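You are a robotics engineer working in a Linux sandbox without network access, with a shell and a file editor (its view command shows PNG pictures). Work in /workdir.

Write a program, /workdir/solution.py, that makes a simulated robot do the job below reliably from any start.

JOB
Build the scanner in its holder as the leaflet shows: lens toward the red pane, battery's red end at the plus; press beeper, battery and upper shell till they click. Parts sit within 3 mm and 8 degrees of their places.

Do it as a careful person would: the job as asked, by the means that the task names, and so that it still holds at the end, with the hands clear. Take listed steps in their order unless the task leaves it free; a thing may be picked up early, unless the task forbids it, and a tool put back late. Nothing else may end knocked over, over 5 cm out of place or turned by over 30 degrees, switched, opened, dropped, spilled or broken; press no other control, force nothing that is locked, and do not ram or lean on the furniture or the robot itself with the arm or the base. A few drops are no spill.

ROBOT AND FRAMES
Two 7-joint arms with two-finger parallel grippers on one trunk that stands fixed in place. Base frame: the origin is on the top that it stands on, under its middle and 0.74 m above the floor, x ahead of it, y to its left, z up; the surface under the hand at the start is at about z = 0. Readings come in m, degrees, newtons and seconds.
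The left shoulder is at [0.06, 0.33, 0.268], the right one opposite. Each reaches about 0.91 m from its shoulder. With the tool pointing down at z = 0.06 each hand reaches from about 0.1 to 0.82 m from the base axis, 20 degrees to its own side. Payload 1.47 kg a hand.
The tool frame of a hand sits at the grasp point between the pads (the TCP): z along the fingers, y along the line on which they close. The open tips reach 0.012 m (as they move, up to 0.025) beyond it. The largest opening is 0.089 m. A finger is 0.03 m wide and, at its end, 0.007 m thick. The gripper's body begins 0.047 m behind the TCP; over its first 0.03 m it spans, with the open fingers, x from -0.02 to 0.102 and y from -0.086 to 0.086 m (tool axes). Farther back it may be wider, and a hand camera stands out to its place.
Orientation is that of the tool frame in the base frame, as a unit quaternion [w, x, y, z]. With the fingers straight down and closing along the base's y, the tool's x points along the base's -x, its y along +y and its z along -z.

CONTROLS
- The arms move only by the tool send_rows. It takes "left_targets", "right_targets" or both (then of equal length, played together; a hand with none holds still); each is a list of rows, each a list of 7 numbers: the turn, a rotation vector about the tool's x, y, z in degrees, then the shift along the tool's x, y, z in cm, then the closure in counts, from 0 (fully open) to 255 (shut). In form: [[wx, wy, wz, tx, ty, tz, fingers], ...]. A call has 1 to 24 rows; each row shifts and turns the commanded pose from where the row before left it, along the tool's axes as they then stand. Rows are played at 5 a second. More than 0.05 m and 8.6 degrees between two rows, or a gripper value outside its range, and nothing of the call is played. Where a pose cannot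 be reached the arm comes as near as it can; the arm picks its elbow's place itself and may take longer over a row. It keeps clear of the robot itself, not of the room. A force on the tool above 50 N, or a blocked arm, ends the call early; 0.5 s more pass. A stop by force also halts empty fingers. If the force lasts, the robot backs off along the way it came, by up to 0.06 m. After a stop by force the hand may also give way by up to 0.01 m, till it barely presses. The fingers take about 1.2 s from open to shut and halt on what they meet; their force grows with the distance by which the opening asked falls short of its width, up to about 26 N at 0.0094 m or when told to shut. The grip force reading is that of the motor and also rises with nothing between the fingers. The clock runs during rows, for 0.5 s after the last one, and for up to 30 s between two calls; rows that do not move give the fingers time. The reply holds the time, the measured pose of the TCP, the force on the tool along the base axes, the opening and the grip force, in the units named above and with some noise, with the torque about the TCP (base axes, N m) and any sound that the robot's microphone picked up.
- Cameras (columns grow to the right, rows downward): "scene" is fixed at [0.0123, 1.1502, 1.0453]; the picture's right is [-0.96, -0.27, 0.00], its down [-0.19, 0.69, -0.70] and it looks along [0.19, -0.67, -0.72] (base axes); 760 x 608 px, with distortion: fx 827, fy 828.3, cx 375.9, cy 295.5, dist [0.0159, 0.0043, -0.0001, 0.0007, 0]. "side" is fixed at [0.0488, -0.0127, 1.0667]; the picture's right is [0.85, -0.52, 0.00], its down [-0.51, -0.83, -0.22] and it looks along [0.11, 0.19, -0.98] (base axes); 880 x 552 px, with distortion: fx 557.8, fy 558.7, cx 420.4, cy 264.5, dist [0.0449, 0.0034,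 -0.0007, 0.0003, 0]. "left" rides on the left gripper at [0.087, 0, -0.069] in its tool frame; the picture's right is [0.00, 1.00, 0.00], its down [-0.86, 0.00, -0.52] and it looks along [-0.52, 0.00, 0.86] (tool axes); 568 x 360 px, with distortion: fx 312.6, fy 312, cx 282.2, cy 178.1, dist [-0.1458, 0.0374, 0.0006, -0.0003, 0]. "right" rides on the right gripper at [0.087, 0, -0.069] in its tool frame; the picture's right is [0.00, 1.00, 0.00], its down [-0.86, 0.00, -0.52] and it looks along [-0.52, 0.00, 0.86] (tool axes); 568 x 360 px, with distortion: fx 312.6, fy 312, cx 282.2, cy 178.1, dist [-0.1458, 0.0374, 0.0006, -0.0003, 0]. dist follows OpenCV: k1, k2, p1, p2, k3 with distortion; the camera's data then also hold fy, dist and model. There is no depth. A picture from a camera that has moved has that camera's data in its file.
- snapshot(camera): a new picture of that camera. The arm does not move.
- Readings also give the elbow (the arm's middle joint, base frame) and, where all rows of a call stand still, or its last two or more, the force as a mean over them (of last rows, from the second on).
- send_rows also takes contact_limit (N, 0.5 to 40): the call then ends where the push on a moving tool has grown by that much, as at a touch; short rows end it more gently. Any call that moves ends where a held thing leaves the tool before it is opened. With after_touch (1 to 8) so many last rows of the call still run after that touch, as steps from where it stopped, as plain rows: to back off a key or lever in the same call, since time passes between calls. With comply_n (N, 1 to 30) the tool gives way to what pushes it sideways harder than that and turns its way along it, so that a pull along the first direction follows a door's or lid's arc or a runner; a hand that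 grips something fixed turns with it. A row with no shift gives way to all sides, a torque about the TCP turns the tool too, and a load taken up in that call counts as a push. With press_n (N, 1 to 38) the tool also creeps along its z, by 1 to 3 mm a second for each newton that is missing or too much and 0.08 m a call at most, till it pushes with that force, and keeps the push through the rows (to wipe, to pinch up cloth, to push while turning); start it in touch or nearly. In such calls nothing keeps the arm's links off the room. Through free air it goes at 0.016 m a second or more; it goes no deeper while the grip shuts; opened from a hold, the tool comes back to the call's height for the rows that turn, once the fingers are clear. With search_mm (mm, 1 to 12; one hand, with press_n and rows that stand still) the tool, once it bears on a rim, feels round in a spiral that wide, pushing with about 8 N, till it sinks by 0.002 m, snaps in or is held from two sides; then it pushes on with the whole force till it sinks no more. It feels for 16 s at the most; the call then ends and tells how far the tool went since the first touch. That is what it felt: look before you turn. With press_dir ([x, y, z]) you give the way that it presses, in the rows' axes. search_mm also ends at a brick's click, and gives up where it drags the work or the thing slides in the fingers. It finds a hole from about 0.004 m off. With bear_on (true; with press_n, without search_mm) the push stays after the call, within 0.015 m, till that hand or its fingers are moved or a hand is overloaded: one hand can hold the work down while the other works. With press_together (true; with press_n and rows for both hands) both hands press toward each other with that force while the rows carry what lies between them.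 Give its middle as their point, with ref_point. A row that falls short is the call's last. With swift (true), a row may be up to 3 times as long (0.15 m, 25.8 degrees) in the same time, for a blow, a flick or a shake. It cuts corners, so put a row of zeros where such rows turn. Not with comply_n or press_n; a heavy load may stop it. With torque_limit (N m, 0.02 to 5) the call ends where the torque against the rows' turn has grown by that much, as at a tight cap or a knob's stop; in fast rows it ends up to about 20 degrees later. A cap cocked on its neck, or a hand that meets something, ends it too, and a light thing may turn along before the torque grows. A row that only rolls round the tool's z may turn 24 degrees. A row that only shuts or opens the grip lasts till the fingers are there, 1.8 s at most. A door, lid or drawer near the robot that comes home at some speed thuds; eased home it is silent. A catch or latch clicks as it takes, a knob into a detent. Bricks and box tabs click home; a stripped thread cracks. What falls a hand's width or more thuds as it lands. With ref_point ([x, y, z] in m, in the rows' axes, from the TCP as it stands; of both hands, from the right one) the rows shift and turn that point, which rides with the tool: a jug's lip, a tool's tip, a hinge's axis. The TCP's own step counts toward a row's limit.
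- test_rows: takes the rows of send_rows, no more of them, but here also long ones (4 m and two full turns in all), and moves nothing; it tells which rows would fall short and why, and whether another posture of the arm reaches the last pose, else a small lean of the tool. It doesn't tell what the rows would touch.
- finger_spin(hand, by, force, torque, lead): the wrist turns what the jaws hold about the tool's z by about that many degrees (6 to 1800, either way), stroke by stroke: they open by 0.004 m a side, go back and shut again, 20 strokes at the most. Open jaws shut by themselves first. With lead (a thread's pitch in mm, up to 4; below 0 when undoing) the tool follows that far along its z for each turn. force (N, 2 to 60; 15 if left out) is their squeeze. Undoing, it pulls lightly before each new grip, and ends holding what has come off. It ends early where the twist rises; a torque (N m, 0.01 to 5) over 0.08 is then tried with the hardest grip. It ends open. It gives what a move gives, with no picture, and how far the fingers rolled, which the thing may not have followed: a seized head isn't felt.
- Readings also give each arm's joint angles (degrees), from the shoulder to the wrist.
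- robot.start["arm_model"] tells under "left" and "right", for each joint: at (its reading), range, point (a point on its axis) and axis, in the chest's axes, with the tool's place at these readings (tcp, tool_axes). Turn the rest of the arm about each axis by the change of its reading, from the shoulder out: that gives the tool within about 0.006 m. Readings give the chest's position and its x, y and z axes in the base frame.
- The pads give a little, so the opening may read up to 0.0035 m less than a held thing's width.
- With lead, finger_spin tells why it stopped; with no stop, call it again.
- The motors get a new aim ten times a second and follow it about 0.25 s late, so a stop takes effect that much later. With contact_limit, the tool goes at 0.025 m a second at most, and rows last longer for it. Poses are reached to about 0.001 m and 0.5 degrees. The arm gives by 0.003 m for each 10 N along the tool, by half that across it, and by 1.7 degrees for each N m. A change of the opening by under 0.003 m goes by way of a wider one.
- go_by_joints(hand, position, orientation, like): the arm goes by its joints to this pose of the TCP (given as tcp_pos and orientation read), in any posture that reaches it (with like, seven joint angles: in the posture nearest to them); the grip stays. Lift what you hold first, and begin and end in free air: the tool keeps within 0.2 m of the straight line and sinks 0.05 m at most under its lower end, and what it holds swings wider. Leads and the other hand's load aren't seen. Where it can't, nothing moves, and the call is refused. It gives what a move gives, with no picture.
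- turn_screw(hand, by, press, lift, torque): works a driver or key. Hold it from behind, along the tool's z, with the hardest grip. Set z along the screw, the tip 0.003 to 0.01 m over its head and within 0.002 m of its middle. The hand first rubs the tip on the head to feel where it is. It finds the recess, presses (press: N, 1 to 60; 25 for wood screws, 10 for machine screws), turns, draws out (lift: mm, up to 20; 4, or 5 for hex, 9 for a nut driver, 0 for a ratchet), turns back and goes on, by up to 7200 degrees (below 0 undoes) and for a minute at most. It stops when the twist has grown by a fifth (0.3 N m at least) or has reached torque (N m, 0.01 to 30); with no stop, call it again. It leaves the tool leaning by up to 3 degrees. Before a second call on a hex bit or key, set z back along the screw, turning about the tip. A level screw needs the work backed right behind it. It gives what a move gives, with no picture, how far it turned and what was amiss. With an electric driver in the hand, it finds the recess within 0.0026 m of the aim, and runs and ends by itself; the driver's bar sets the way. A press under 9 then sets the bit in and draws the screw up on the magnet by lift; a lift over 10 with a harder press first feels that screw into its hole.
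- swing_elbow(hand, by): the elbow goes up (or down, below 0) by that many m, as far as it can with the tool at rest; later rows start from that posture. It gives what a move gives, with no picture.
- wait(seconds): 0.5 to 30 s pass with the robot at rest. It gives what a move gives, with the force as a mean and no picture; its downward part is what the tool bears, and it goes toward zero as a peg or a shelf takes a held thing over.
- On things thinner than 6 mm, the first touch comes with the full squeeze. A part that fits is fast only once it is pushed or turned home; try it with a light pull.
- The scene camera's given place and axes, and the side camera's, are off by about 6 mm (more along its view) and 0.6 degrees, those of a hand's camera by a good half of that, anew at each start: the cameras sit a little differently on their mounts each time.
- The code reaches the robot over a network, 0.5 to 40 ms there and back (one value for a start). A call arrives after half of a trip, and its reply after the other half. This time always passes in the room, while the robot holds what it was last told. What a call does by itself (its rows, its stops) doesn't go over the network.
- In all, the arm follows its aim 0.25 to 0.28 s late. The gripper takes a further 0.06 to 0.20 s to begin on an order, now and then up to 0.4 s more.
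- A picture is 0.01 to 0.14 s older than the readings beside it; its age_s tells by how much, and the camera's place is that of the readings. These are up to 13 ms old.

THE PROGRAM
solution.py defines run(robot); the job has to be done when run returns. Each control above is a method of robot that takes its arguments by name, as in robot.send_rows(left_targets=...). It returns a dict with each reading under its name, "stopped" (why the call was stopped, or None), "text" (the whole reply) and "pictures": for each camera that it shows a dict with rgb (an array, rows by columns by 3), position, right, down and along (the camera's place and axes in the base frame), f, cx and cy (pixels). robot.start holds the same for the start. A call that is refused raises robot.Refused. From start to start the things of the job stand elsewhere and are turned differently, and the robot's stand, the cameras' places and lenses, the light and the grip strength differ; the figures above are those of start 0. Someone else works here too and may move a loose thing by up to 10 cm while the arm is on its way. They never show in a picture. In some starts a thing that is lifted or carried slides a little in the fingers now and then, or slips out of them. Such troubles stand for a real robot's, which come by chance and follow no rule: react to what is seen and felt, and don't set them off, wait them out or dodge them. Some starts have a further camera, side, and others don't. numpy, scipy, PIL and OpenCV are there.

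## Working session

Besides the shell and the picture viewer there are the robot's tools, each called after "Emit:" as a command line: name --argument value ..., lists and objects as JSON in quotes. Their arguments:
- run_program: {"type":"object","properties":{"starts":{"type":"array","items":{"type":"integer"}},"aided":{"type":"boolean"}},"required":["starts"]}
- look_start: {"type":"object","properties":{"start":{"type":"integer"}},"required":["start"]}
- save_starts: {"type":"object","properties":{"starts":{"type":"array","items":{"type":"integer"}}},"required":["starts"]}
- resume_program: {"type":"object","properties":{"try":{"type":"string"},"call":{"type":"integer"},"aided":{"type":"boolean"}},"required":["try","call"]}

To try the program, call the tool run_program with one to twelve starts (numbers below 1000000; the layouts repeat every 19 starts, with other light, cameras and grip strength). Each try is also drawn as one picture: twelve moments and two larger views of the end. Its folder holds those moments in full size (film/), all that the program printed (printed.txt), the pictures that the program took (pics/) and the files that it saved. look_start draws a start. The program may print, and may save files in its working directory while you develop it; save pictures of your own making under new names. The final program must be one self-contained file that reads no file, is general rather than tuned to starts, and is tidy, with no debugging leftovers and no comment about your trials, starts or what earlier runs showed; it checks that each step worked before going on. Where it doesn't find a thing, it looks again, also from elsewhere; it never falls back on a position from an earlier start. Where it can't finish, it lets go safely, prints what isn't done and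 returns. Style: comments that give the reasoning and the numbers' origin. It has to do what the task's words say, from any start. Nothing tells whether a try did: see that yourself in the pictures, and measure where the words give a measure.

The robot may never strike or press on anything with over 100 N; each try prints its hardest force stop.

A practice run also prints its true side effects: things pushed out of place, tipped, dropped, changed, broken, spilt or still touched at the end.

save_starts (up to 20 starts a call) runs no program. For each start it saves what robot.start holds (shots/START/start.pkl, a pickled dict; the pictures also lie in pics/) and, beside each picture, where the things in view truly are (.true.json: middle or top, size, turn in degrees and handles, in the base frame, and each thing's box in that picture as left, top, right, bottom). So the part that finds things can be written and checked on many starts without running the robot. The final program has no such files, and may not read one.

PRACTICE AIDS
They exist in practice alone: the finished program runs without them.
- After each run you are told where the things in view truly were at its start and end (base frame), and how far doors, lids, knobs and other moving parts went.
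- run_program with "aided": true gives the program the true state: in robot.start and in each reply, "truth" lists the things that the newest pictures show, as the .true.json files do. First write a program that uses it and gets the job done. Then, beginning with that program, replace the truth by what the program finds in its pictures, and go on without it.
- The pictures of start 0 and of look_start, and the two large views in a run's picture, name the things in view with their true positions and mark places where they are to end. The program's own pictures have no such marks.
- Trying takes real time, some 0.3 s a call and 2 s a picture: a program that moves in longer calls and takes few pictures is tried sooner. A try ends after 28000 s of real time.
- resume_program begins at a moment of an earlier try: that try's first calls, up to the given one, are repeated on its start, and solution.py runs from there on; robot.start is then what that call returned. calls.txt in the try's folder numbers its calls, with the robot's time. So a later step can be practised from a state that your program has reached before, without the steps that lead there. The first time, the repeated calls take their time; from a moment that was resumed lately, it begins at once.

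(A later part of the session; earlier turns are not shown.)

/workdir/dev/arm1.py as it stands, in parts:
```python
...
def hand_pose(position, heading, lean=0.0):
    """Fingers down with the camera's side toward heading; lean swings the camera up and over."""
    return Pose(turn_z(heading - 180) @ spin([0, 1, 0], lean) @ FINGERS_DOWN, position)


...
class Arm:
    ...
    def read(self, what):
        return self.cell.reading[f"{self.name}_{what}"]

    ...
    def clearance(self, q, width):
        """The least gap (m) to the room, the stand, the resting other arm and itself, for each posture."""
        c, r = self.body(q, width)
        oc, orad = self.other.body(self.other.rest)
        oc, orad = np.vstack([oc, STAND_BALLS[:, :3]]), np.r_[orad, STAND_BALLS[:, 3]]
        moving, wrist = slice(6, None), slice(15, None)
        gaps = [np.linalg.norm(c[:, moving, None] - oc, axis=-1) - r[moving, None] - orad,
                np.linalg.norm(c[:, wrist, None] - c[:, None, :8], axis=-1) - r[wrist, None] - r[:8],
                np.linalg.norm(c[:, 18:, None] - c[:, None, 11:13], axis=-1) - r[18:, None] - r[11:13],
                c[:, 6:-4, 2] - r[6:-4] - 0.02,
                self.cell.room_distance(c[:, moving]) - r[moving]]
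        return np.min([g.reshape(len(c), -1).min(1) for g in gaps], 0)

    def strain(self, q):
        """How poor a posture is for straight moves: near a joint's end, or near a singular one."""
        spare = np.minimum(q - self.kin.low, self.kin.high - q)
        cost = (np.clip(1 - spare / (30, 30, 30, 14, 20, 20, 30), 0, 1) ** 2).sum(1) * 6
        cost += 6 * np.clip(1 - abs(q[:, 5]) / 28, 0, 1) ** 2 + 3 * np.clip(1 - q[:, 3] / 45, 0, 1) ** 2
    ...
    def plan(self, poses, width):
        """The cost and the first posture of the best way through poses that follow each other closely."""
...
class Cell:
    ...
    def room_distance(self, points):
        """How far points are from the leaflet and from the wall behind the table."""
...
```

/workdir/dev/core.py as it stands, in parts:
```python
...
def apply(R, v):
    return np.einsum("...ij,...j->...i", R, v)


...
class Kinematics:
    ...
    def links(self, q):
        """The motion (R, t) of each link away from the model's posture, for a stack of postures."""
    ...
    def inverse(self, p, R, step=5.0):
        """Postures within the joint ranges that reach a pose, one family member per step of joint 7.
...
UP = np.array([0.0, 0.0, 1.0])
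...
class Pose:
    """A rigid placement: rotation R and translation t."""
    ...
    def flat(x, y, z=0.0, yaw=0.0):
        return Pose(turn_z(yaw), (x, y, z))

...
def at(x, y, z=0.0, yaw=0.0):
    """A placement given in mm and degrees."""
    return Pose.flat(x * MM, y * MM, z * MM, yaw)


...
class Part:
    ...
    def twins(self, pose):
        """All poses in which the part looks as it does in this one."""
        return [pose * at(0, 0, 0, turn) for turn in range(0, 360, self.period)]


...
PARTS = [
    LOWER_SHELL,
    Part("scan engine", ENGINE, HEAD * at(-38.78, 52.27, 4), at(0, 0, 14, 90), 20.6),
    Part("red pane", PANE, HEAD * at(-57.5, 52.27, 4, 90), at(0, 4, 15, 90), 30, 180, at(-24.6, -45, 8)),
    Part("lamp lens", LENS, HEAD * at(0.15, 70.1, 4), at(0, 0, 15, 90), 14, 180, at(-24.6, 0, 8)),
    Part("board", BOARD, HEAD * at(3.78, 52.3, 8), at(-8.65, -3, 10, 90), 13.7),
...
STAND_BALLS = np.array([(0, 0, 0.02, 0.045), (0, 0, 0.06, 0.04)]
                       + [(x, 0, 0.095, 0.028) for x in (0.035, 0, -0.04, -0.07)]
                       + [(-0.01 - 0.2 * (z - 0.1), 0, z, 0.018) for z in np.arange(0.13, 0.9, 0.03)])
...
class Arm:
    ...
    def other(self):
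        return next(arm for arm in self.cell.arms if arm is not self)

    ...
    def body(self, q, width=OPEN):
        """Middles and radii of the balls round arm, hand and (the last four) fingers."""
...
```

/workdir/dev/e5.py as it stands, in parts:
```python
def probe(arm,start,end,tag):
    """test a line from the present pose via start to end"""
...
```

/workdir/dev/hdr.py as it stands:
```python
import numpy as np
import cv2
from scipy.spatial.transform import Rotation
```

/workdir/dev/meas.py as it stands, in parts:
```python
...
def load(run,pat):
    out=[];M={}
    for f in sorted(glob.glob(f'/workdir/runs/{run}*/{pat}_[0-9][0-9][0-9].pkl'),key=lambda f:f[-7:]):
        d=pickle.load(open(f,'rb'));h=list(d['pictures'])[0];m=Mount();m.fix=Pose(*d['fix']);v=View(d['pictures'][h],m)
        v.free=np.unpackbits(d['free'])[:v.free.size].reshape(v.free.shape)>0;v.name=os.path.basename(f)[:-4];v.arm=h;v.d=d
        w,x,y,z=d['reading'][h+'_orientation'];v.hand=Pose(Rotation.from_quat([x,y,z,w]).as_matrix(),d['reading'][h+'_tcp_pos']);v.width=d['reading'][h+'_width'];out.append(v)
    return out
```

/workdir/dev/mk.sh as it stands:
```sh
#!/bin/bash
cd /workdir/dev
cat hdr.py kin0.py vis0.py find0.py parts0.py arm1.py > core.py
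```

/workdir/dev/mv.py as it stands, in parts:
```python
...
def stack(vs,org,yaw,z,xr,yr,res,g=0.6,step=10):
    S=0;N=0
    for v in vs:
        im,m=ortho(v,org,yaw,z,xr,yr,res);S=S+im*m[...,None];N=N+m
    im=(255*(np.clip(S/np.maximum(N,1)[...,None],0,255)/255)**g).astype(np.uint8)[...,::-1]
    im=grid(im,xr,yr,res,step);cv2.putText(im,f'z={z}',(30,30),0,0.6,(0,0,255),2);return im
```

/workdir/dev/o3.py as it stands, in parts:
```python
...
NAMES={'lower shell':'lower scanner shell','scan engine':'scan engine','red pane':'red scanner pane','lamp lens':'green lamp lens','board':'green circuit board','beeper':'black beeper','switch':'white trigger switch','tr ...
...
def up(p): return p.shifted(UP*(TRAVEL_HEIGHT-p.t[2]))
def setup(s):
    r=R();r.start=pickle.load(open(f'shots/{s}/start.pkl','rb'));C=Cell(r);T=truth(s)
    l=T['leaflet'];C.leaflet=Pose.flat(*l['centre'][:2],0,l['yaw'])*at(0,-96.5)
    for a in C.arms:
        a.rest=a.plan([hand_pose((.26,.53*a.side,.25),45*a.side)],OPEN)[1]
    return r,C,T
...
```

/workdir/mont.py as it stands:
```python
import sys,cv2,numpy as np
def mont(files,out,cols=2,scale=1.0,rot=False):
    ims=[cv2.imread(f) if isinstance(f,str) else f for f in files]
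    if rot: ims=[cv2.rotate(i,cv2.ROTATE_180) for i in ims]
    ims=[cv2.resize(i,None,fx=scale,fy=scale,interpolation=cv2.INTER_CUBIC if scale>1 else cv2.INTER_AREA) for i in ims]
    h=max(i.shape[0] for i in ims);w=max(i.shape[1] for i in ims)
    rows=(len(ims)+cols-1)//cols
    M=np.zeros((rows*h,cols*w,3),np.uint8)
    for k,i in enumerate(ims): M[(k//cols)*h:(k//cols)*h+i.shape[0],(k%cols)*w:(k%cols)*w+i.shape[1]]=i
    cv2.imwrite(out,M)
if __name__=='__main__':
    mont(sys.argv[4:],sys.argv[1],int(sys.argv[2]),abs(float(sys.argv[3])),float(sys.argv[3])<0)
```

```bash
cd /workdir; cat solution.py | tail -40; python - <<'E'
import pickle,collections,re
L,rd=pickle.load(open('runs/009_start4/probe.pk','rb'))
print(len(L)); print({k:v for k,v in rd.items() if k not in('pictures','arm_model','truth')})
c=collections.Counter(re.sub(r'[-\d.]+','#',l[-1]) for l in L)
for k,v in c.most_common(30): print(v,k)
E
```

```text
            arm.closure=250;arm.move(tip.shifted(UP*0.03),settle=4);arm.move(tip.shifted(UP*0.01))
            for lim in (4,15,25):
                hit=arm.feel(tip.shifted(-UP*0.012),lim,0.001);print('press',lim,hit,(arm.pose.t-tip.t)*1000,arm.read('wrist_force'))
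            arm.move(tip.shifted(UP*0.03))
        if spots: arm.rise();arm.look(part.name);print('TRUE',TRUTH.get(NAMES[part.name]))

RESUME=None
def run(robot):
    if RESUME:
        S=pickle.load(open(RESUME[0],'rb'));first=pickle.load(open(f'/workdir/shots/{RESUME[2]}/start.pkl','rb'));first['arm_model']=S['model']
        real=robot.start;robot.start=first;job=Job(robot);job.cell.call('wait',seconds=0.5);TRUTH.update(S['truth']);N[0]=int(RESUME[0].split('state')[1][:-3])+1
        job.holder=Pose(*S['holder']);job.shell=Pose(*S['shell']);job.cell.leaflet=Pose(*S['leaf'])
        for a,f,r,c in zip(job.arms,S['fix'],S['rest'],S['closure']): a.mount.fix=Pose(*f);a.rest=r;a.closure=c
        job.built=PARTS[1:RESUME[1]];todo=PARTS[RESUME[1]:]
    else:
        for t in robot.start['truth']: TRUTH[t['name']]=t
        job=Job(robot);job.survey()
        for arm in job.arms[::-1]: job.calibrate(arm)
        job.shell=job.holder*at(0,0,PLATE_TOP);todo=PARTS
    for part in todo: job.fit(part)
    for arm in job.arms: arm.park()
def run(robot):
    job=Job(robot);L,R=job.arms
    for a in job.arms: a.rise(.32);a.rest=a.q
    for a in job.arms: a.rest=a.plan([hand_pose((.26,.53*a.side,.25),45*a.side)],OPEN)[1]
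    L.closure=R.closure=150
    L.set_fingers(150);R.set_fingers(150)
    job.cell.leaflet=Pose.flat(.508,.07,0,-90)
    L.park();R.park();rng=np.random.default_rng(1);out=[];t0=time.time()
    while len(out)<900 and time.time()-t0<420:
        arm=job.arms[rng.integers(2)];kind=rng.integers(5)
        c,r=((.06,-.33),rng.uniform(.075,.2)) if kind<4 else ((0,0),rng.uniform(.06,.15))
        ang=rng.uniform(-60,120) if kind<4 else rng.uniform(-90,90)
        P=np.array([c[0]+r*np.cos(np.radians(ang)),c[1]+r*np.sin(np.radians(ang)),.012]);hd=rng.uniform(0,360);lean=rng.choice([-45,-30,-15,0,0,15,30,45]);back=rng.choice([.025,.025,.09])
        g=hand_pose(P,hd,float(lean))*Pose(t=(0,0,-back));q=arm.kin.inverse(g.t,g.R)
        if not len(q) or not -0.015<arm.clearance(q,.037).max()<0.07: continue
        a=arm.pose;row=[*Rotation.from_matrix(a.R.T@g.R).as_rotvec(degrees=True),*(100*a.R.T@(g.t-a.t)),150]
        t=robot.test_rows(**{arm.name+'_targets':[[float(x) for x in row]]})['text'];out.append((arm.name,g.R,g.t,kind,hd,lean,t))
    pickle.dump((out,job.cell.reading),open('probe.pk','wb'));print(len(out),time.time()-t0)
    for o in out[:12]: print(o[-1])
818
{'stopped': None, 'text': 'clock: 12.4\nleft_tcp_pos: [0.2601, 0.5301, 0.2505]\nleft_orientation: [-0.001, 0.924, 0.383, 0.0]\nleft_wrist_force: [-0.8, 1.2, 0.1]\nleft_torque: [0.01, 0.0, -0.01]\nleft_width: 0.0368\nleft_finger_force: 0.3\nleft_joint angles: [-43.8, -39.0, -1.0, 146.9, -0.7, 72.0, 0.9]\nleft_elbow: [-0.0428, 0.2294, 0.528]\nright_tcp_pos: [0.2595, -0.5299, 0.2501]\nright_orientation: [-0.001, 0.924, -0.382, -0.002]\nright_wrist_force: [-0.2, -0.1, 0.2]\nright_torque: [0.03, -0.01, -0.02]\nright_width: 0.0363\nright_finger_force: 0.1\nright_joint angles: [-44.3, -38.7, -0.6, 146.8, -0.4, 72.1, 0.4]\nright_elbow: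 [-0.0432, -0.2321, 0.5298]\nchest position: [0.0, -0.0, 0.268]\nchest axes: [[1.0, 0.0, 0.0], [0.0, 1.0, 0.0], [0.0, 0.0, 1.0]]', 'clock': 12.4, 'left_tcp_pos': [0.2601, 0.5301, 0.2505], 'left_orientation': [-0.001, 0.924, 0.383, 0.0], 'left_wrist_force': [-0.8, 1.2, 0.1], 'left_torque': [0.01, 0.0, -0.01], 'left_width': 0.0368, 'left_finger_force': 0.3, 'left_joint angles': [-43.8, -39.0, -1.0, 146.9, -0.7, 72.0, 0.9], 'left_elbow': [-0.0428, 0.2294, 0.528], 'right_tcp_pos': [0.2595, -0.5299, 0.2501], 'right_orientation': [-0.001, 0.924, -0.382, -0.002], 'right_wrist_force': [-0.2, -0.1, 0.2], 'right_torque': [0.03, -0.01, -0.02], 'right_width': 0.0363, 'right_finger_force': 0.1, 'right_joint angles': [-44.3, -38.7, -0.6, 146.8, -0.4, 72.1, 0.4], 'right_elbow': [-0.0432, -0.2321, 0.5298], 'chest position': [0.0, -0.0, 0.268], 'chest axes': [[1.0, 0.0, 0.0], [0.0, 1.0, 0.0], [0.0, 0.0, 1.0]], "left joints allow a turn about the tool's z of": [20.0, -340.0], "right joints allow a turn about the tool's z of": [330.0, -30.0], 'left_mean force': [-0.23, -0.29, 0.0], 'right_mean force': [0.1, -0.02, -0.09]}
239 every row is in reach
148 right hand would fall short: row # (row #: the arm would meet the robot's body; short by # m and # degrees; another posture of the arm reaches the last pose)
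97 left hand would fall short: row # (row #: the arm would meet the robot's body; short by # m and # degrees; another posture of the arm reaches the last pose)
49 left hand would fall short: row # (row #: the arm would meet the other arm; short by # m and # degrees; no clear posture reaches the last pose from here; it does with the tool turned by [#, #, #] degrees about the base axes)
49 right hand would fall short: row # (row #: the arm would meet the robot's body; short by # m and # degrees; no clear posture reaches the last pose from here)
44 right hand would fall short: row # (row #: the arm would meet the robot's body; short by # m and # degrees; no clear posture reaches the last pose from here; it does with the tool turned by [#, #, #] degrees about the base axes)
40 left hand would fall short: row # (row #: the arm would meet the robot's body; short by # m and # degrees; no clear posture reaches the last pose from here; it does with the tool turned by [#, #, #] degrees about the base axes)
34 right hand would fall short: row # (row #: joint #, # at its end (# is at the shoulder); short by # m and # degrees; no clear posture reaches the last pose from here; it does with the tool turned by [#, #, #] degrees about the base axes)
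29 right hand would fall short: row # (row #: joint #, # at its end (# is at the shoulder); short by # m and # degrees; another posture of the arm reaches the last pose)
21 left hand would fall short: row # (row #: the arm would meet the robot's body; short by # m and # degrees; no clear posture reaches the last pose from here)
14 right hand would fall short: row # (row #: joint #, # at its end (# is at the shoulder); short by # m and # degrees; no clear posture reaches the last pose from here)
12 left hand would fall short: row # (row #: joint # at its end (# is at the shoulder); short by # m and # degrees; another posture of the arm reaches the last pose)
12 left hand would fall short: row # (row #: the arm would meet the other arm; short by # m and # degrees; no clear posture reaches the last pose from here)
5 left hand would fall short: row # (row #: joint #, # at its end (# is at the shoulder); short by # m and # degrees; another posture of the arm reaches the last pose)
4 right hand would fall short: row # (row #: the arm would meet the other arm; short by # m and # degrees; no clear posture reaches the last pose from here; it does with the tool turned by [#, #, #] degrees about the base axes)
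4 left hand would fall short: row # (row #: joint #, # at its end (# is at the shoulder); short by # m and # degrees; no clear posture reaches the last pose from here; it does with the tool turned by [#, #, #] degrees about the base axes)
3 right hand would fall short: row # (row #: joint # at its end (# is at the shoulder); short by # m and # degrees; no clear posture reaches the last pose from here; it does with the tool turned by [#, #, #] degrees about the base axes)
3 left hand would fall short: row # (row #: joint #, # at its end (# is at the shoulder); short by # m and # degrees; no clear posture reaches the last pose from here)
3 left hand would fall short: row # (row #: the arm would meet the other arm; short by # m and # degrees; another posture of the arm reaches the last pose)
2 right hand would fall short: row # (row #: joint # at its end (# is at the shoulder); short by # m and # degrees; another posture of the arm reaches the last pose)
2 right hand would fall short: row # (row #: joint #, #, # at its end (# is at the shoulder); short by # m and # degrees; another posture of the arm reaches the last pose)
1 left hand would fall short: row # (row #: joint # at its end (# is at the shoulder); short by # m and # degrees; no clear posture reaches the last pose from here)
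1 right hand would fall short: row # (row #: joint #, #, # at its end (# is at the shoulder); short by # m and # degrees; no clear posture reaches the last pose from here)
1 right hand would fall short: row # (row #: the arm would meet the other arm; short by # m and # degrees; another posture of the arm reaches the last pose)
1 right hand would fall short: row # (row #: joint # at its end (# is at the shoulder); short by # m and # degrees; no clear posture reaches the last pose from here)
```

```bash
cd /workdir/dev; cat > p1.py <<'E'
from o3 import *
L,rd=pickle.load(open('runs/009_start4/probe.pk','rb'))
r,C,T=setup(4)
for a in C.arms: a.rest=np.array(rd[a.name+'_joint angles'])
groups={'arm':slice(6,15),'wrist':slice(15,18),'house':slice(18,24),'cam':slice(24,26),'box':slice(26,27),'fing':slice(27,31)}
D=[];Y=[];names=None
for name,Rm,t,kind,hd,lean,text in L:
    a=[x for x in C.arms if x.name==name][0]
    q=a.kin.inverse(t,Rm,3.0)
    c,rr=a.body(q,.037);oc,orad=a.other.body(a.other.rest,.037)
    G={}
    for g,s in groups.items():
        G[g+'-other']=(np.linalg.norm(c[:,s,None]-oc,axis=-1)-rr[s,None]-orad).reshape(len(q),-1).min(1)
        G[g+'-stand']=(np.linalg.norm(c[:,s,None]-STAND_BALLS[:,:3],axis=-1)-rr[s,None]-STAND_BALLS[:,3]).reshape(len(q),-1).min(1)
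        if g!='arm': G[g+'-own']=(np.linalg.norm(c[:,s,None]-c[:,None,:8],axis=-1)-rr[s,None]-rr[:8]).reshape(len(q),-1).min(1)
        if g not in('arm','wrist'): G[g+'-fore']=(np.linalg.norm(c[:,s,None]-c[:,None,11:13],axis=-1)-rr[s,None]-rr[11:13]).reshape(len(q),-1).min(1)
    G['q3']=(120-abs(q[:,2]))/1000;G['flip']=np.where(q[:,5]>0,1,0.0);G['floor']=(c[:,6:-4,2]-rr[6:-4]).min(1)
    names=list(G);D.append(np.stack([G[k] for k in names],1));Y.append('no clear posture' not in text)
pickle.dump((D,Y,names),open('/tmp/pd.pk','wb'))
Y=np.array(Y);print(Y.mean())
A=np.vstack(D);idx=np.cumsum([0]+[len(d) for d in D])[:-1]
def pred(m): return np.maximum.reduceat((A-m).min(1),idx)>0
def loss(m):
    s=np.maximum.reduceat((A-m).min(1),idx);return (np.where(Y,1,2.0)/(1+np.exp(np.where(Y,s,-s)/0.002))).sum()
m=np.zeros(len(names));m[names.index('flip')]=-1
for it in range(5):
    for k in range(len(m)):
        best=(loss(m),m[k])
        for v in np.arange(-.06,.08,.002):
            mm=m.copy();mm[k]=v;l=loss(mm)+abs(v)*5
            if l<best[0]+abs(best[1])*5-1e-6: best=(l-abs(v)*5,v)
        m[k]=best[1]
    p=pred(m);print(it,round(loss(m),1),'false ok',(p&~Y).sum(),'false no',(~p&Y).sum())
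print({k:round(v*1000) for k,v in zip(names,m)})
s=np.maximum.reduceat((A-m).min(1),idx)
for i in np.flatnonzero((s>0.004)&~Y): print(L[i][0],L[i][2],round(L[i][4]),L[i][5],round(s[i],3),L[i][6][30:110])
E
python p1.py
```

```text
0.6577017114914425
0 127.3 false ok 8 false no 102
1 95.4 false ok 17 false no 55
2 94.3 false ok 17 false no 52
3 94.3 false ok 17 false no 52
4 94.3 false ok 17 false no 52
{'arm-other': 78, 'arm-stand': 10, 'wrist-other': 0, 'wrist-stand': 4, 'wrist-own': 0, 'house-other': 44, 'house-stand': -14, 'house-own': 34, 'house-fore': 0, 'cam-other': 16, 'cam-stand': -18, 'cam-own': 14, 'cam-fore': 0, 'box-other': 26, 'box-stand': -26, 'box-own': 2, 'box-fore': 0, 'fing-other': 0, 'fing-stand': 0, 'fing-own': 28, 'fing-fore': 0, 'q3': 0, 'flip': -18, 'floor': 0}
left [ 0.04 -0.14  0.1 ] 332 0 0.02 w 1 (row 1: the arm would meet the other arm; short by 0.01 m and 1.0 degrees; n
left [ 0.08 -0.15  0.04] 120 0 0.008 w 1 (row 1: the arm would meet the robot's body; short by 0.024 m and 2.0 degree
right [0.04 0.07 0.1 ] 334 15 0.008 ow 1 (row 1: the arm would meet the robot's body; short by 0.419 m and 16.0 degr
left [0.04 0.06 0.04] 69 0 0.007 w 1 (row 1: the arm would meet the robot's body; short by 0.353 m and 15.0 degre
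right [0.01 0.14 0.1 ] 118 0 0.012 ow 1 (row 1: the arm would meet the robot's body; short by 0.505 m and 112.0 deg
left [ 0.02 -0.17  0.04] 160 0 0.01 w 1 (row 1: the arm would meet the robot's body; short by 0.525 m and 79.0 degre
left [ 0.17 -0.24  0.03] 316 -30 0.005 w 1 (row 1: the arm would meet the robot's body; short by 0.006 m and 1.0 degree
left [ 0.19 -0.28  0.03] 288 45 0.004 w 1 (row 1: joint 1, 2 at its end (1 is at the shoulder); short by 0.064 m and 9
right [ 0.07 -0.04  0.03] 292 -30 0.004 ow 1 (row 1: the arm would meet the robot's body; short by 0.33 m and 22.0 degre
left [0.07 0.02 0.03] 42 -30 0.007 w 1 (row 1: the arm would meet the robot's body; short by 0.305 m and 16.0 degre
left [-0.03 -0.23  0.09] 195 -30 0.011 w 1 (row 1: the arm would meet the robot's body; short by 0.638 m and 115.0 degr
right [ 0.17 -0.24  0.04] 127 -15 0.005 ow 1 (row 1: joint 2, 4 at its end (1 is at the shoulder); short by 0.093 m and 
right [0.02 0.07 0.1 ] 149 0 0.008 ow 1 (row 1: the arm would meet the robot's body; short by 0.478 m and 119.0 deg
```

```bash
cd /workdir/dev; cat > p2.py <<'E'
from o3 import *
L,rd=pickle.load(open('runs/009_start4/probe.pk','rb'))
r,C,T=setup(4)
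for a in C.arms: a.rest=np.array(rd[a.name+'_joint angles'])
def seg(a,b,n): return a[:,None]+(b-a)[:,None]*np.linspace(0,1,n)[None,:,None]
def skel(a,q):
    k=a.kin;l=k.links(q);P=lambda j,p:apply(l[j][0],p)+l[j][1]
    tool=lambda *c:P(6,k.tcp+k.tool@np.array(c))
    S=np.broadcast_to(k.shoulder,(len(q),3));B=S*(1,1,0)
    E,W=P(2,k.points[3]),P(4,k.points[4])
    return dict(base=seg(B,S-UP*.11,8),sh=seg(S-UP*.11,S,5),up=seg(S,E,12),fore=seg(E,W,14),wr=seg(W,tool(0,0,-.24),5),house=seg(tool(0,0,-.24),tool(0,0,-.15),6),grip=seg(tool(0,0,-.15),tool(0,0,-.06),6),cam=seg(tool(.05,0,-.11),tool(.09,0,-.078),3),fing=seg(tool(0,0,-.06),tool(0,0,0.01),5))
D=[];Y=[]
dist=lambda a,b:np.linalg.norm(a[:,:,None]-b[:,None],axis=-1).reshape(max(len(a),len(b)),-1).min(1)
ST={'foot':STAND_BALLS[None,:2,:3],'brk':STAND_BALLS[None,2:6,:3],'pole':STAND_BALLS[None,6:,:3]}
for name,Rm,t,kind,hd,lean,text in L:
    a=[x for x in C.arms if x.name==name][0]
    q=a.kin.inverse(t,Rm,3.0);K=skel(a,q);O=skel(a.other,a.other.rest[None]);G={}
    for g in ('fore','wr','house','grip','cam','fing'):
        for o in ('base','sh','up'):
            G[g+'-o'+o]=dist(K[g],O[o])
            if g!='fore': G[g+'-'+o]=dist(K[g],K[o])
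        for o in ST: G[g+'-'+o]=dist(K[g],ST[o])
        if g in('grip','cam','fing'): G[g+'-fore']=dist(K[g],K['fore'])
    for j in range(7): G[f'j{j+1}']=np.minimum(q-a.kin.low,a.kin.high-q)[:,j]/1000
    names=list(G);D.append(np.stack([G[k] for k in names],1));Y.append('no clear posture' not in text)
Y=np.array(Y);A=np.vstack(D);idx=np.cumsum([0]+[len(d) for d in D])[:-1]
def sc(x): return np.maximum.reduceat(x,idx)
def loss(s): return (np.where(Y,1,1.0)/(1+np.exp(np.clip(np.where(Y,s,-s)/0.002,-50,50)))).sum()
m=np.array([0.0 if n[0]=='j' else .04 for n in names])
for it in range(8):
    for k in np.random.default_rng(it).permutation(len(m)):
        rest=np.delete(A-m,k,1).min(1);vs=np.arange(0,.2,.002)
        m[k]=vs[np.argmin([loss(sc(np.minimum(rest,A[:,k]-v)))+v*10 for v in vs])]
    s=sc((A-m).min(1));p=s>0;print(it,round(loss(s),1),'false ok',(p&~Y).sum(),'false no',(~p&Y).sum())
print({k:round(v*1000) for k,v in zip(names,m) if v>0})
print('least among reachable',{n:round(sc(A[:,k])[Y].min()*1000) for k,n in enumerate(names)})
for i in np.flatnonzero((abs(s)>0.006)&(p!=Y)): print(L[i][0],L[i][2],round(L[i][4]),L[i][5],round(s[i],3),L[i][6][30:110])
E
python p2.py
```

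```text
0 79.0 false ok 16 false no 58
1 68.1 false ok 29 false no 33
2 67.7 false ok 29 false no 33
3 67.6 false ok 29 false no 33
4 67.6 false ok 29 false no 33
5 67.6 false ok 29 false no 33
6 67.6 false ok 29 false no 33
7 67.6 false ok 29 false no 33
{'wr-osh': 176, 'wr-oup': 136, 'house-base': 144, 'house-pole': 74, 'grip-obase': 134, 'grip-sh': 130, 'cam-obase': 88, 'cam-base': 86, 'fing-base': 102, 'fing-foot': 78}
least among reachable {'fore-obase': 203, 'fore-osh': 192, 'fore-oup': 181, 'fore-foot': 219, 'fore-brk': 182, 'fore-pole': 91, 'wr-obase': 147, 'wr-base': 129, 'wr-osh': 134, 'wr-sh': 109, 'wr-oup': 130, 'wr-up': 109, 'wr-foot': 150, 'wr-brk': 109, 'wr-pole': 79, 'house-obase': 131, 'house-base': 115, 'house-osh': 131, 'house-sh': 109, 'house-oup': 130, 'house-up': 109, 'house-foot': 123, 'house-brk': 94, 'house-pole': 79, 'grip-obase': 132, 'grip-base': 115, 'grip-osh': 134, 'grip-sh': 115, 'grip-oup': 156, 'grip-up': 118, 'grip-foot': 84, 'grip-brk': 44, 'grip-pole': 80, 'grip-fore': 123, 'cam-obase': 86, 'cam-base': 93, 'cam-osh': 87, 'cam-sh': 92, 'cam-oup': 108, 'cam-up': 113, 'cam-foot': 69, 'cam-brk': 43, 'cam-pole': 40, 'cam-fore': 141, 'fing-obase': 98, 'fing-base': 87, 'fing-osh': 138, 'fing-sh': 118, 'fing-oup': 188, 'fing-up': 159, 'fing-foot': 68, 'fing-brk': 33, 'fing-pole': 75, 'fing-fore': 201, 'j1': 98, 'j2': 48, 'j3': 100, 'j4': 10, 'j5': 51, 'j6': 53, 'j7': 18}
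right [ 0.18 -0.38  0.04] 326 0 -0.01 ow 1 (row 1: joint 2, 4 at its end (1 is at the shoulder); short by 0.05 m and 2
left [ 0.07 -0.06  0.08] 65 45 -0.042 w 1 (row 1: the arm would meet the robot's body; short by 0.393 m and 30.0 degre
left [ 0.04 -0.14  0.1 ] 332 0 0.016 w 1 (row 1: the arm would meet the other arm; short by 0.01 m and 1.0 degrees; n
right [ 0.14 -0.45  0.03] 173 -30 -0.029 ow 1 (row 1: joint 2, 4 at its end (1 is at the shoulder); short by 0.067 m and 
right [0.04 0.07 0.1 ] 334 15 0.01 ow 1 (row 1: the arm would meet the robot's body; short by 0.419 m and 16.0 degr
right [ 0.17 -0.27  0.03] 298 45 0.021 ow 1 (row 1: joint 2, 4 at its end (1 is at the shoulder); short by 0.192 m and 
right [-0.03 -0.23  0.09] 214 -30 0.011 ow 1 (row 1: the arm would meet the robot's body; short by 0.268 m and 63.0 degr
right [ 0.02 -0.2   0.03] 203 -30 0.007 ow 1 (row 1: the arm would meet the robot's body; short by 0.285 m and 71.0 degr
left [ 0.17 -0.22  0.09] 211 30 0.038 w 1 (row 1: the arm would meet the robot's body; short by 0.199 m and 44.0 degre
right [0.01 0.14 0.1 ] 118 0 0.012 ow 1 (row 1: the arm would meet the robot's body; short by 0.505 m and 112.0 deg
left [ 0.16 -0.27  0.09] 245 30 0.011 w 1 (row 1: the arm would meet the other arm; short by 0.081 m and 15.0 degrees;
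right [ 0.12 -0.4   0.03] 309 -30 -0.015 
right [ 0.05 -0.19  0.1 ] 222 -15 -0.011 ow 1 (row 1: the arm would meet the robot's body; short by 0.242 m and 53.0 degr
right [ 0.08 -0.07  0.03] 63 45 -0.015 ow 1 (row 1: the arm would meet the robot's body; short by 0.35 m and 74.0 degre
right [0.   0.16 0.03] 299 45 -0.035 ow 1 (row 1: the arm would meet the robot's body; short by 0.554 m and 34.0 degr
right [-0.02 -0.19  0.04] 88 15 -0.007 ow 1 (row 1: the arm would meet the robot's body; short by 0.312 m and 84.0 degr
left [0.02 0.09 0.04] 171 15 0.013 w 1 (row 1: the arm would meet the robot's body; short by 0.355 m and 82.0 degre
right [0.11 0.06 0.03] 316 45 -0.012 ow 1 (row 1: the arm would meet the other arm; short by 0.006 m and 0.0 degrees;
right [ 0.09 -0.17  0.04] 54 15 -0.014 ow 1 (row 1: the arm would meet the robot's body; short by 0.248 m and 55.0 degr
right [ 0.17 -0.34  0.03] 243 45 0.01 ow 1 (row 1: the arm would meet the robot's body; short by 0.056 m and 15.0 degr
left [ 0.17 -0.24  0.03] 316 -30 0.017 w 1 (row 1: the arm would meet the robot's body; short by 0.006 m and 1.0 degree
right [ 0.17 -0.4   0.03] 241 45 0.023 ow 1 (row 1: the arm would meet the robot's body; short by 0.034 m and 11.0 degr
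left [ 0.19 -0.28  0.03] 288 45 0.014 w 1 (row 1: joint 1, 2 at its end (1 is at the shoulder); short by 0.064 m and 9
right [ 0.03 -0.21  0.04] 56 0 -0.014 ow 1 (row 1: the arm would meet the robot's body; short by 0.265 m and 60.0 degr
right [ 0.05 -0.03  0.1 ] 125 0 -0.01 ow 1 (row 1: the arm would meet the robot's body; short by 0.355 m and 107.0 deg
left [ 0.18 -0.21  0.1 ] 308 0 0.009 w 1 (row 1: the arm would meet the other arm; short by 0.032 m and 4.0 degrees; 
left [ 0.15 -0.18  0.1 ] 66 0 0.019 w 1 (row 1: the arm would meet the other arm; short by 0.009 m and 0.0 degrees; 
right [ 0.16 -0.39  0.1 ] 9 0 -0.012 ow 1 (row 1: joint 2, 4 at its end (1 is at the shoulder); short by 0.017 m and 
left [0.07 0.07 0.03] 311 -30 0.019 w 1 (row 1: the arm would meet the robot's body; short by 0.006 m and 1.0 degree
left [-0.03 -0.23  0.09] 195 -30 0.016 w 1 (row 1: the arm would meet the robot's body; short by 0.638 m and 115.0 degr
right [ 0.15 -0.22  0.1 ] 6 15 -0.015 ow 1 (row 1: the arm would meet the robot's body; short by 0.154 m and 23.0 degr
right [ 0.17 -0.24  0.04] 127 -15 0.009 ow 1 (row 1: joint 2, 4 at its end (1 is at the shoulder); short by 0.093 m and 
left [ 0.07 -0.07  0.04] 230 15 0.021 w 1 (row 1: the arm would meet the robot's body; short by 0.39 m and 103.0 degre
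right [0.09 0.   0.03] 264 45 -0.008 ow 1 (row 1: the arm would meet the robot's body; short by 0.36 m and 40.0 degre
right [ 0.04 -0.23  0.03] 250 45 -0.008 ow 1 (row 1: the arm would meet the robot's body; short by 0.267 m and 49.0 degr
```

```bash
cd /workdir/dev; python - <<'E'
s=open('arm1.py').read()
old=s[s.index("        oc, orad = self.other.body(self.other.rest)"):s.index("        return np.min([g.reshape")]
new='''        oc, orad = self.other.body(self.other.rest)

        def gap(own, middles, radii):
            return np.linalg.norm(c[:, own, None] - middles, axis=-1) - r[own, None] - radii

        moving, wrist, hand = slice(6, None), slice(15, None), slice(18, None)
        spared = np.r_[np.zeros(24), 0.018, 0.018, 0.018, np.full(4, 0.008)]
        gaps = [gap(moving, oc, orad + 0.038) + spared[moving, None],
                gap(moving, STAND_BALLS[:, :3], STAND_BALLS[:, 3]),
                gap(wrist, c[:, None, :8], r[:8] + 0.024) + spared[wrist, None],
                gap(hand, c[:, None, 11:13], r[11:13]),
                c[:, 6:-4, 2] - r[6:-4] - 0.02,
                self.cell.room_distance(c[:, moving]) - r[moving]]
'''
open('arm1.py','w').write(s.replace(old,new))
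E
./mk.sh; cat > o5.py <<'E'
from o3 import *
H=pickle.load(open('dev/holders.pk','rb'))
def fmt(a,c,q): return f"{a.name[0].upper()}{c:.1f}{'f' if q[5]<0 else ''}"
for s in range(19):
    r,C,T=setup(s);h=H[s];out=[]
    for part in PARTS:
        t=T[NAMES[part.name]];p=Pose.flat(*t['centre'][:2],t['foot_top_z'][0],t['yaw']);goal=h*at(0,0,12)*part.seat;best=(np.inf,'-');bp=(np.inf,'-');bg=(np.inf,'-')
        for a in C.arms:
            for f in (0,180):
                g=tool(part,goal,f);c2,q2=a.plan([up(g),g],part.width+.006)
                if c2<bg[0]: bg=(c2,fmt(a,c2,q2))
                for tw in part.twins(p)[::2 if part.period==30 else 1]:
                    g=tool(part,tw,f);c1,q1=a.plan([up(g),g],part.width+.014)
                    if c1+c2<best[0]: best=(c1+c2,fmt(a,c1,q1)+'/'+fmt(a,c2,q2))
        if best[0]>3:
            for a in C.arms:
              for f in (0,180):
                for lean in (-45,-30,-15,0,15,30,45):
                  for k in (0,90):
                    g=p*part.grip*hand_pose((0,0,0),f+k,float(lean))*Pose(t=(0,0,-.025));c1,q1=a.plan([g*Pose(t=(0,0,-.05)),g],part.width+.014)
                    if c1<bp[0]: bp=(c1,fmt(a,c1,q1)+f'@{lean}')
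            out.append(f"{part.name} {best[1]} (pick {bp[1]} place {bg[1]})")
    print(s,np.round(h.t[:2],2),round(h.yaw),' | '.join(out),flush=True)
E
time python o5.py
```

```text
0 [0.3  0.25] -91 lower shell L2.6f/L0.9 (pick L0.8@-30 place R0.0)
1 [0.3  0.05] -90 scan engine - (pick L0.1@45 place R0.0)
2 [0.31 0.06] -90 scan engine - (pick L0.1@45 place R0.0)
3 [ 0.3  -0.04] -90 beeper R3.9f/R0.1 (pick L0.0@30 place L0.0) | switch R3.9f/R0.9 (pick L0.0@-15 place L0.1) | upper shell L3.2f/L0.0 (pick R0.0@-15 place L0.0)
4 [0.3  0.04] -90 beeper R3.0f/R0.1 (pick L0.0@30 place L0.0)
5 [0.27 0.05] -90 board - (pick L0.1@45 place R0.0) | trigger R3.5f/R0.2 (pick R0.3@-30 place R0.0)
6 [0.31 0.25] -91 
7 [0.31 0.06] -90 beeper - (pick L0.1@45 place R0.1)
8 [0.31 0.06] -90 beeper - (pick L0.1@45 place R0.0)
9 [ 0.31 -0.05] -90 
10 [0.25 0.04] -90 lower shell L3.1f/L0.4 (pick R0.0@-15 place R0.1) | board - (pick - place L0.0)
11 [0.26 0.  ] -90 lower shell L4.8f/L0.1 (pick R0.0@30 place L0.1) | scan engine - (pick L0.3@-30 place L0.0)
12 [0.31 0.05] -90 trigger - (pick R1.1@-30 place R0.0)
13 [0.3  0.07] -90 lower shell L2.6f/L1.1 (pick R0.0@-15 place R0.2) | upper shell L6.1f/L0.2 (pick L0.7@-30 place R0.0)
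14 [0.31 0.04] -90 beeper R7.1f/R0.2 (pick L0.2@30 place L0.0)
15 [ 0.3  -0.05] -90 switch R4.7f/R1.3 (pick L0.1@45 place L0.0)
16 [0.31 0.26] -90 
17 [0.3  0.05] -90 lower shell L4.9f/L0.1 (pick R0.0@15 place L0.1) | board R4.0f/R0.1 (pick L0.1@-15 place L0.0) | trigger R4.8f/R0.1 (pick L0.0@30 place R0.1)
18 [0.31 0.25] -90 trigger L3.1f/L0.1 (pick R0.0@30 place R0.0)
real	0m59.565s
user	0m58.562s
sys	0m0.751s
```

```bash
cd /workdir/dev; cat core.py job1.py | sed "s#^RESUME=None#RESUME=('/workdir/runs/007_start4/state163.pk',5,4)#" > ../solution.py; ls ../runs/007_start4/pics | wc -l; tail -5 ../runs/007_start4/calls.txt
```

```text
50
160 184.5 s snapshot
161 186.1 s send_rows
162 187.4 s send_rows
163 187.4 s snapshot
164 189.0 s send_rows
```

Emit:
resume_program --try "007_start4" --call 163 --aided true

```text
start 4: the program crashed; ended at 207 s after 17 calls; force stops 0; side effects: beeper is still touched; picture: runs/010_start4/film.png
truly, at the start (base frame, m): lower scanner shell middle [0.396, 0.206, 0.011], turned 43.0 degrees; red scanner pane middle [0.268, -0.075, 0.02], turned -94.0 degrees; green lamp lens middle [0.313, -0.078, 0.02], turned -94.0 degrees; charging contact plate middle [0.357, -0.08, 0.02], turned -94.0 degrees; scan engine middle [0.141, -0.017, 0.011], turned 156.0 degrees; green circuit board middle [0.289, -0.271, 0.009], turned 171.0 degrees; white trigger switch middle [0.31, -0.319, 0.011], turned -104.0 degrees; orange trigger middle [0.458, -0.25, 0.011], turned -93.0 degrees; black beeper middle [0.161, -0.201, 0.008], turned -22.0 degrees; blue battery middle [0.309, -0.131, 0.017], turned -94.0 degrees; upper scanner shell middle [0.462, 0.436, 0.009], turned -145.0 degrees; leaflet middle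 [0.604, 0.07, 0.133], turned -90.0 degrees; small parts rack middle [0.311, -0.102, 0.008], turned -94.0 degrees
truly, at the end (base frame, m): lower scanner shell middle [0.306, 0.05, 0.023], turned -90.0 degrees; red scanner pane middle [0.371, 0.092, 0.029], turned 165.0 degrees; green lamp lens middle [0.373, 0.031, 0.029], turned -105.0 degrees; charging contact plate middle [0.357, -0.081, 0.02], turned -94.0 degrees; scan engine middle [0.366, 0.073, 0.028], turned -106.0 degrees; green circuit board middle [0.341, 0.035, 0.032], turned -105.0 degrees; white trigger switch middle [0.31, -0.319, 0.011], turned -104.0 degrees; orange trigger middle [0.458, -0.25, 0.011], turned -93.0 degrees; black beeper middle [0.162, -0.2, 0.1], turned -22.0 degrees; blue battery middle [0.309, -0.131, 0.017], turned -94.0 degrees; upper scanner shell middle [0.462, 0.436, 0.009], turned -145.0 degrees; small parts rack middle [0.311, -0.103, 0.008], turned -94.0 degrees
===== beeper call 164 clock 187.4
right 3.3 [103.28 -27.35 -36.2  156.77 158.55 -47.93 -10.  ] [ 46.34   4.63   4.08 129.74  -0.46  45.65 -20.  ]
first [ 160.56 -200.99   -0.27] yaw 98.0 tilt 0.0 0.88 truth [ 161. -201.    0.] yaw -22.0 tilt 0.0
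second [ 160.79 -200.69   -0.89] yaw 98.0 tilt 0.0 0.8
down False [ 0.48 -0.4  -0.63]
width 0.0107 28.1 [0.0, -0.4, 0.4]
off [ 0.64 -0.    0.59]
in hand [ 3.17 -0.6  -2.51] yaw -0.0 tilt 1.4 0.76 0.0107
Traceback (most recent call last):
  File "solution.py", line 932, in run
    for part in todo: job.fit(part)
                      ~~~~~~~^^^^^^
  File "solution.py", line 888, in fit
    arm.travel(above(goal*h),q2)
    ~~~~~~~~~~^^^^^^^^^^^^^^^^^^
  File "solution.py", line 709, in travel
    self.go_by_joints(q, pose)
    ~~~~~~~~~~~~~~~~~^^^^^^^^^
  File "solution.py", line 690, in go_by_joints
    self.go_by_joints((self.q + q) / 2)
    ~~~~~~~~~~~~~~~~~^^^^^^^^^^^^^^^^^^
  File "solution.py", line 694, in go_by_joints
    self.cell.call("go_by_joints", hand=self.name, position=pose.t.tolist(), orientation=[w, x, y, z],
    ~~~~~~~~~~~~~~^^^^^^^^^^^^^^^^^^^^^^^^^^^^^^^^^^^^^^^^^^^^^^^^^^^^^^^^^^^^^^^^^^^^^^^^^^^^^^^^^^^^
  File "solution.py", line 803, in call
    r=_call(self,control,**k);N[0]+=1
  File "solution.py", line 779, in call
    raise Failed(f"{control} was refused: {refusal}") from None
<run_path>.Failed: go_by_joints was refused: it found no way there; nothing moved
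```

View /workdir/runs/010_start4/film.png

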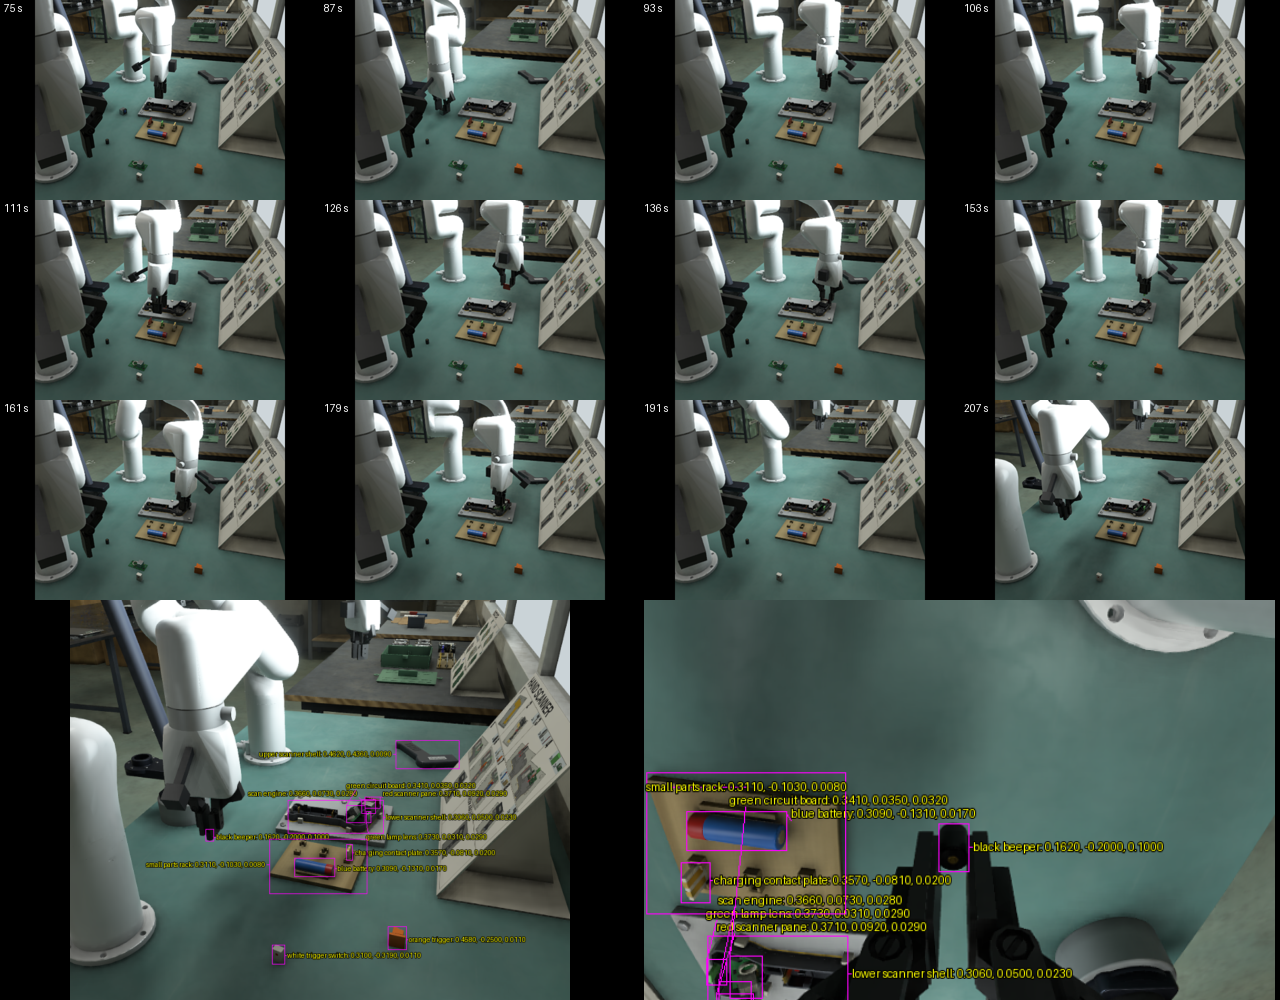

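```bash
cd /workdir/runs/010_start4; tail -22 calls.txt; ls . pics film; cd ../../dev; python - <<'E'
from meas import *
for v in load('010','*'):
    print(v.name,v.d['reading']['clock'],v.d['truth']['green circuit board'],v.d['reading']['left_joint angles'],v.d['reading']['right_joint angles'])
E
```

```text
158 181.3 s send_rows
159 183.4 s send_rows
160 183.4 s snapshot
161 185.1 s send_rows
162 186.4 s send_rows
163 186.4 s snapshot
164 187.4 s wait
165 191.2 s go_by_joints
166 194.2 s go_by_joints
167 196.7 s go_by_joints
168 197.8 s send_rows
169 197.8 s snapshot
170 199.1 s send_rows
171 199.1 s snapshot
172 200.1 s send_rows
173 201.0 s send_rows
174 201.9 s send_rows
175 203.6 s send_rows
176 204.9 s send_rows
177 206.0 s send_rows
178 206.0 s snapshot
179 207.2 s send_rows
.:
beeper_001.pkl
beeper_002.pkl
beeper_003.pkl
calls.txt
film
film.png
pics
printed.txt
solution.py
state164.pk

film:
00_75s.png
01_87s.png
02_93s.png
03_106s.png
04_111s.png
05_126s.png
06_136s.png
07_153s.png
08_161s.png
09_179s.png
10_191s.png
11_207s.png

pics:
192_left.json
192_left.png
199_right.json
199_right.png
201_right.json
201_right.png
209_right.json
209_right.png
beeper_001 197.8 {'name': 'green circuit board', 'centre': [0.341, 0.035, 0.032], 'size': [0.051, 0.025, 0.017], 'yaw': -105.0, 'tilt': 35, 'foot_top_z': [0.017, 0.046]} [-44.4, -38.8, -0.4, 146.8, -0.3, 72.0, 0.3] [108.3, -14.8, -39.8, 151.2, 165.7, -41.0, -14.7]
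beeper_002 199.1 {'name': 'green circuit board', 'centre': [0.341, 0.035, 0.032], 'size': [0.051, 0.025, 0.017], 'yaw': -105.0, 'tilt': 35, 'foot_top_z': [0.017, 0.046]} [-44.4, -38.8, -0.4, 146.8, -0.2, 72.0, 0.3] [104.6, -14.6, -42.8, 160.1, 161.5, -32.0, -16.3]
beeper_003 206.0 {'name': 'green circuit board', 'centre': [0.341, 0.035, 0.032], 'size': [0.051, 0.025, 0.017], 'yaw': -105.0, 'tilt': 35, 'foot_top_z': [0.017, 0.046]} [-44.4, -38.8, -0.4, 146.8, -0.3, 72.0, 0.3] [105.5, -13.7, -42.8, 159.5, 161.9, -32.2, -16.0]
```

```bash
cd /workdir; python - <<'E'
import cv2,numpy as np,glob
from mont import mont
fs=['runs/010_start4/pics/192_left.png',sorted(glob.glob('runs/007_start4/pics/*left.png'))[-1],sorted(glob.glob('runs/007_start4/pics/*left.png'))[-2]]
ims=[cv2.resize((255*(cv2.imread(f)[60:330,130:450]/255.)**.55).astype(np.uint8),None,fx=2,fy=2,interpolation=cv2.INTER_CUBIC) for f in fs]
f=cv2.imread('runs/010_start4/film/10_191s.png');print(f.shape,fs)
ims.append(cv2.resize(f[220:400,280:500],(640,540),interpolation=cv2.INTER_CUBIC))
mont(ims,'/tmp/a.png',2)
E
```

```text
(400, 640, 3) ['runs/010_start4/pics/192_left.png', 'runs/007_start4/pics/190_left.png', 'runs/007_start4/pics/187_left.png']
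```

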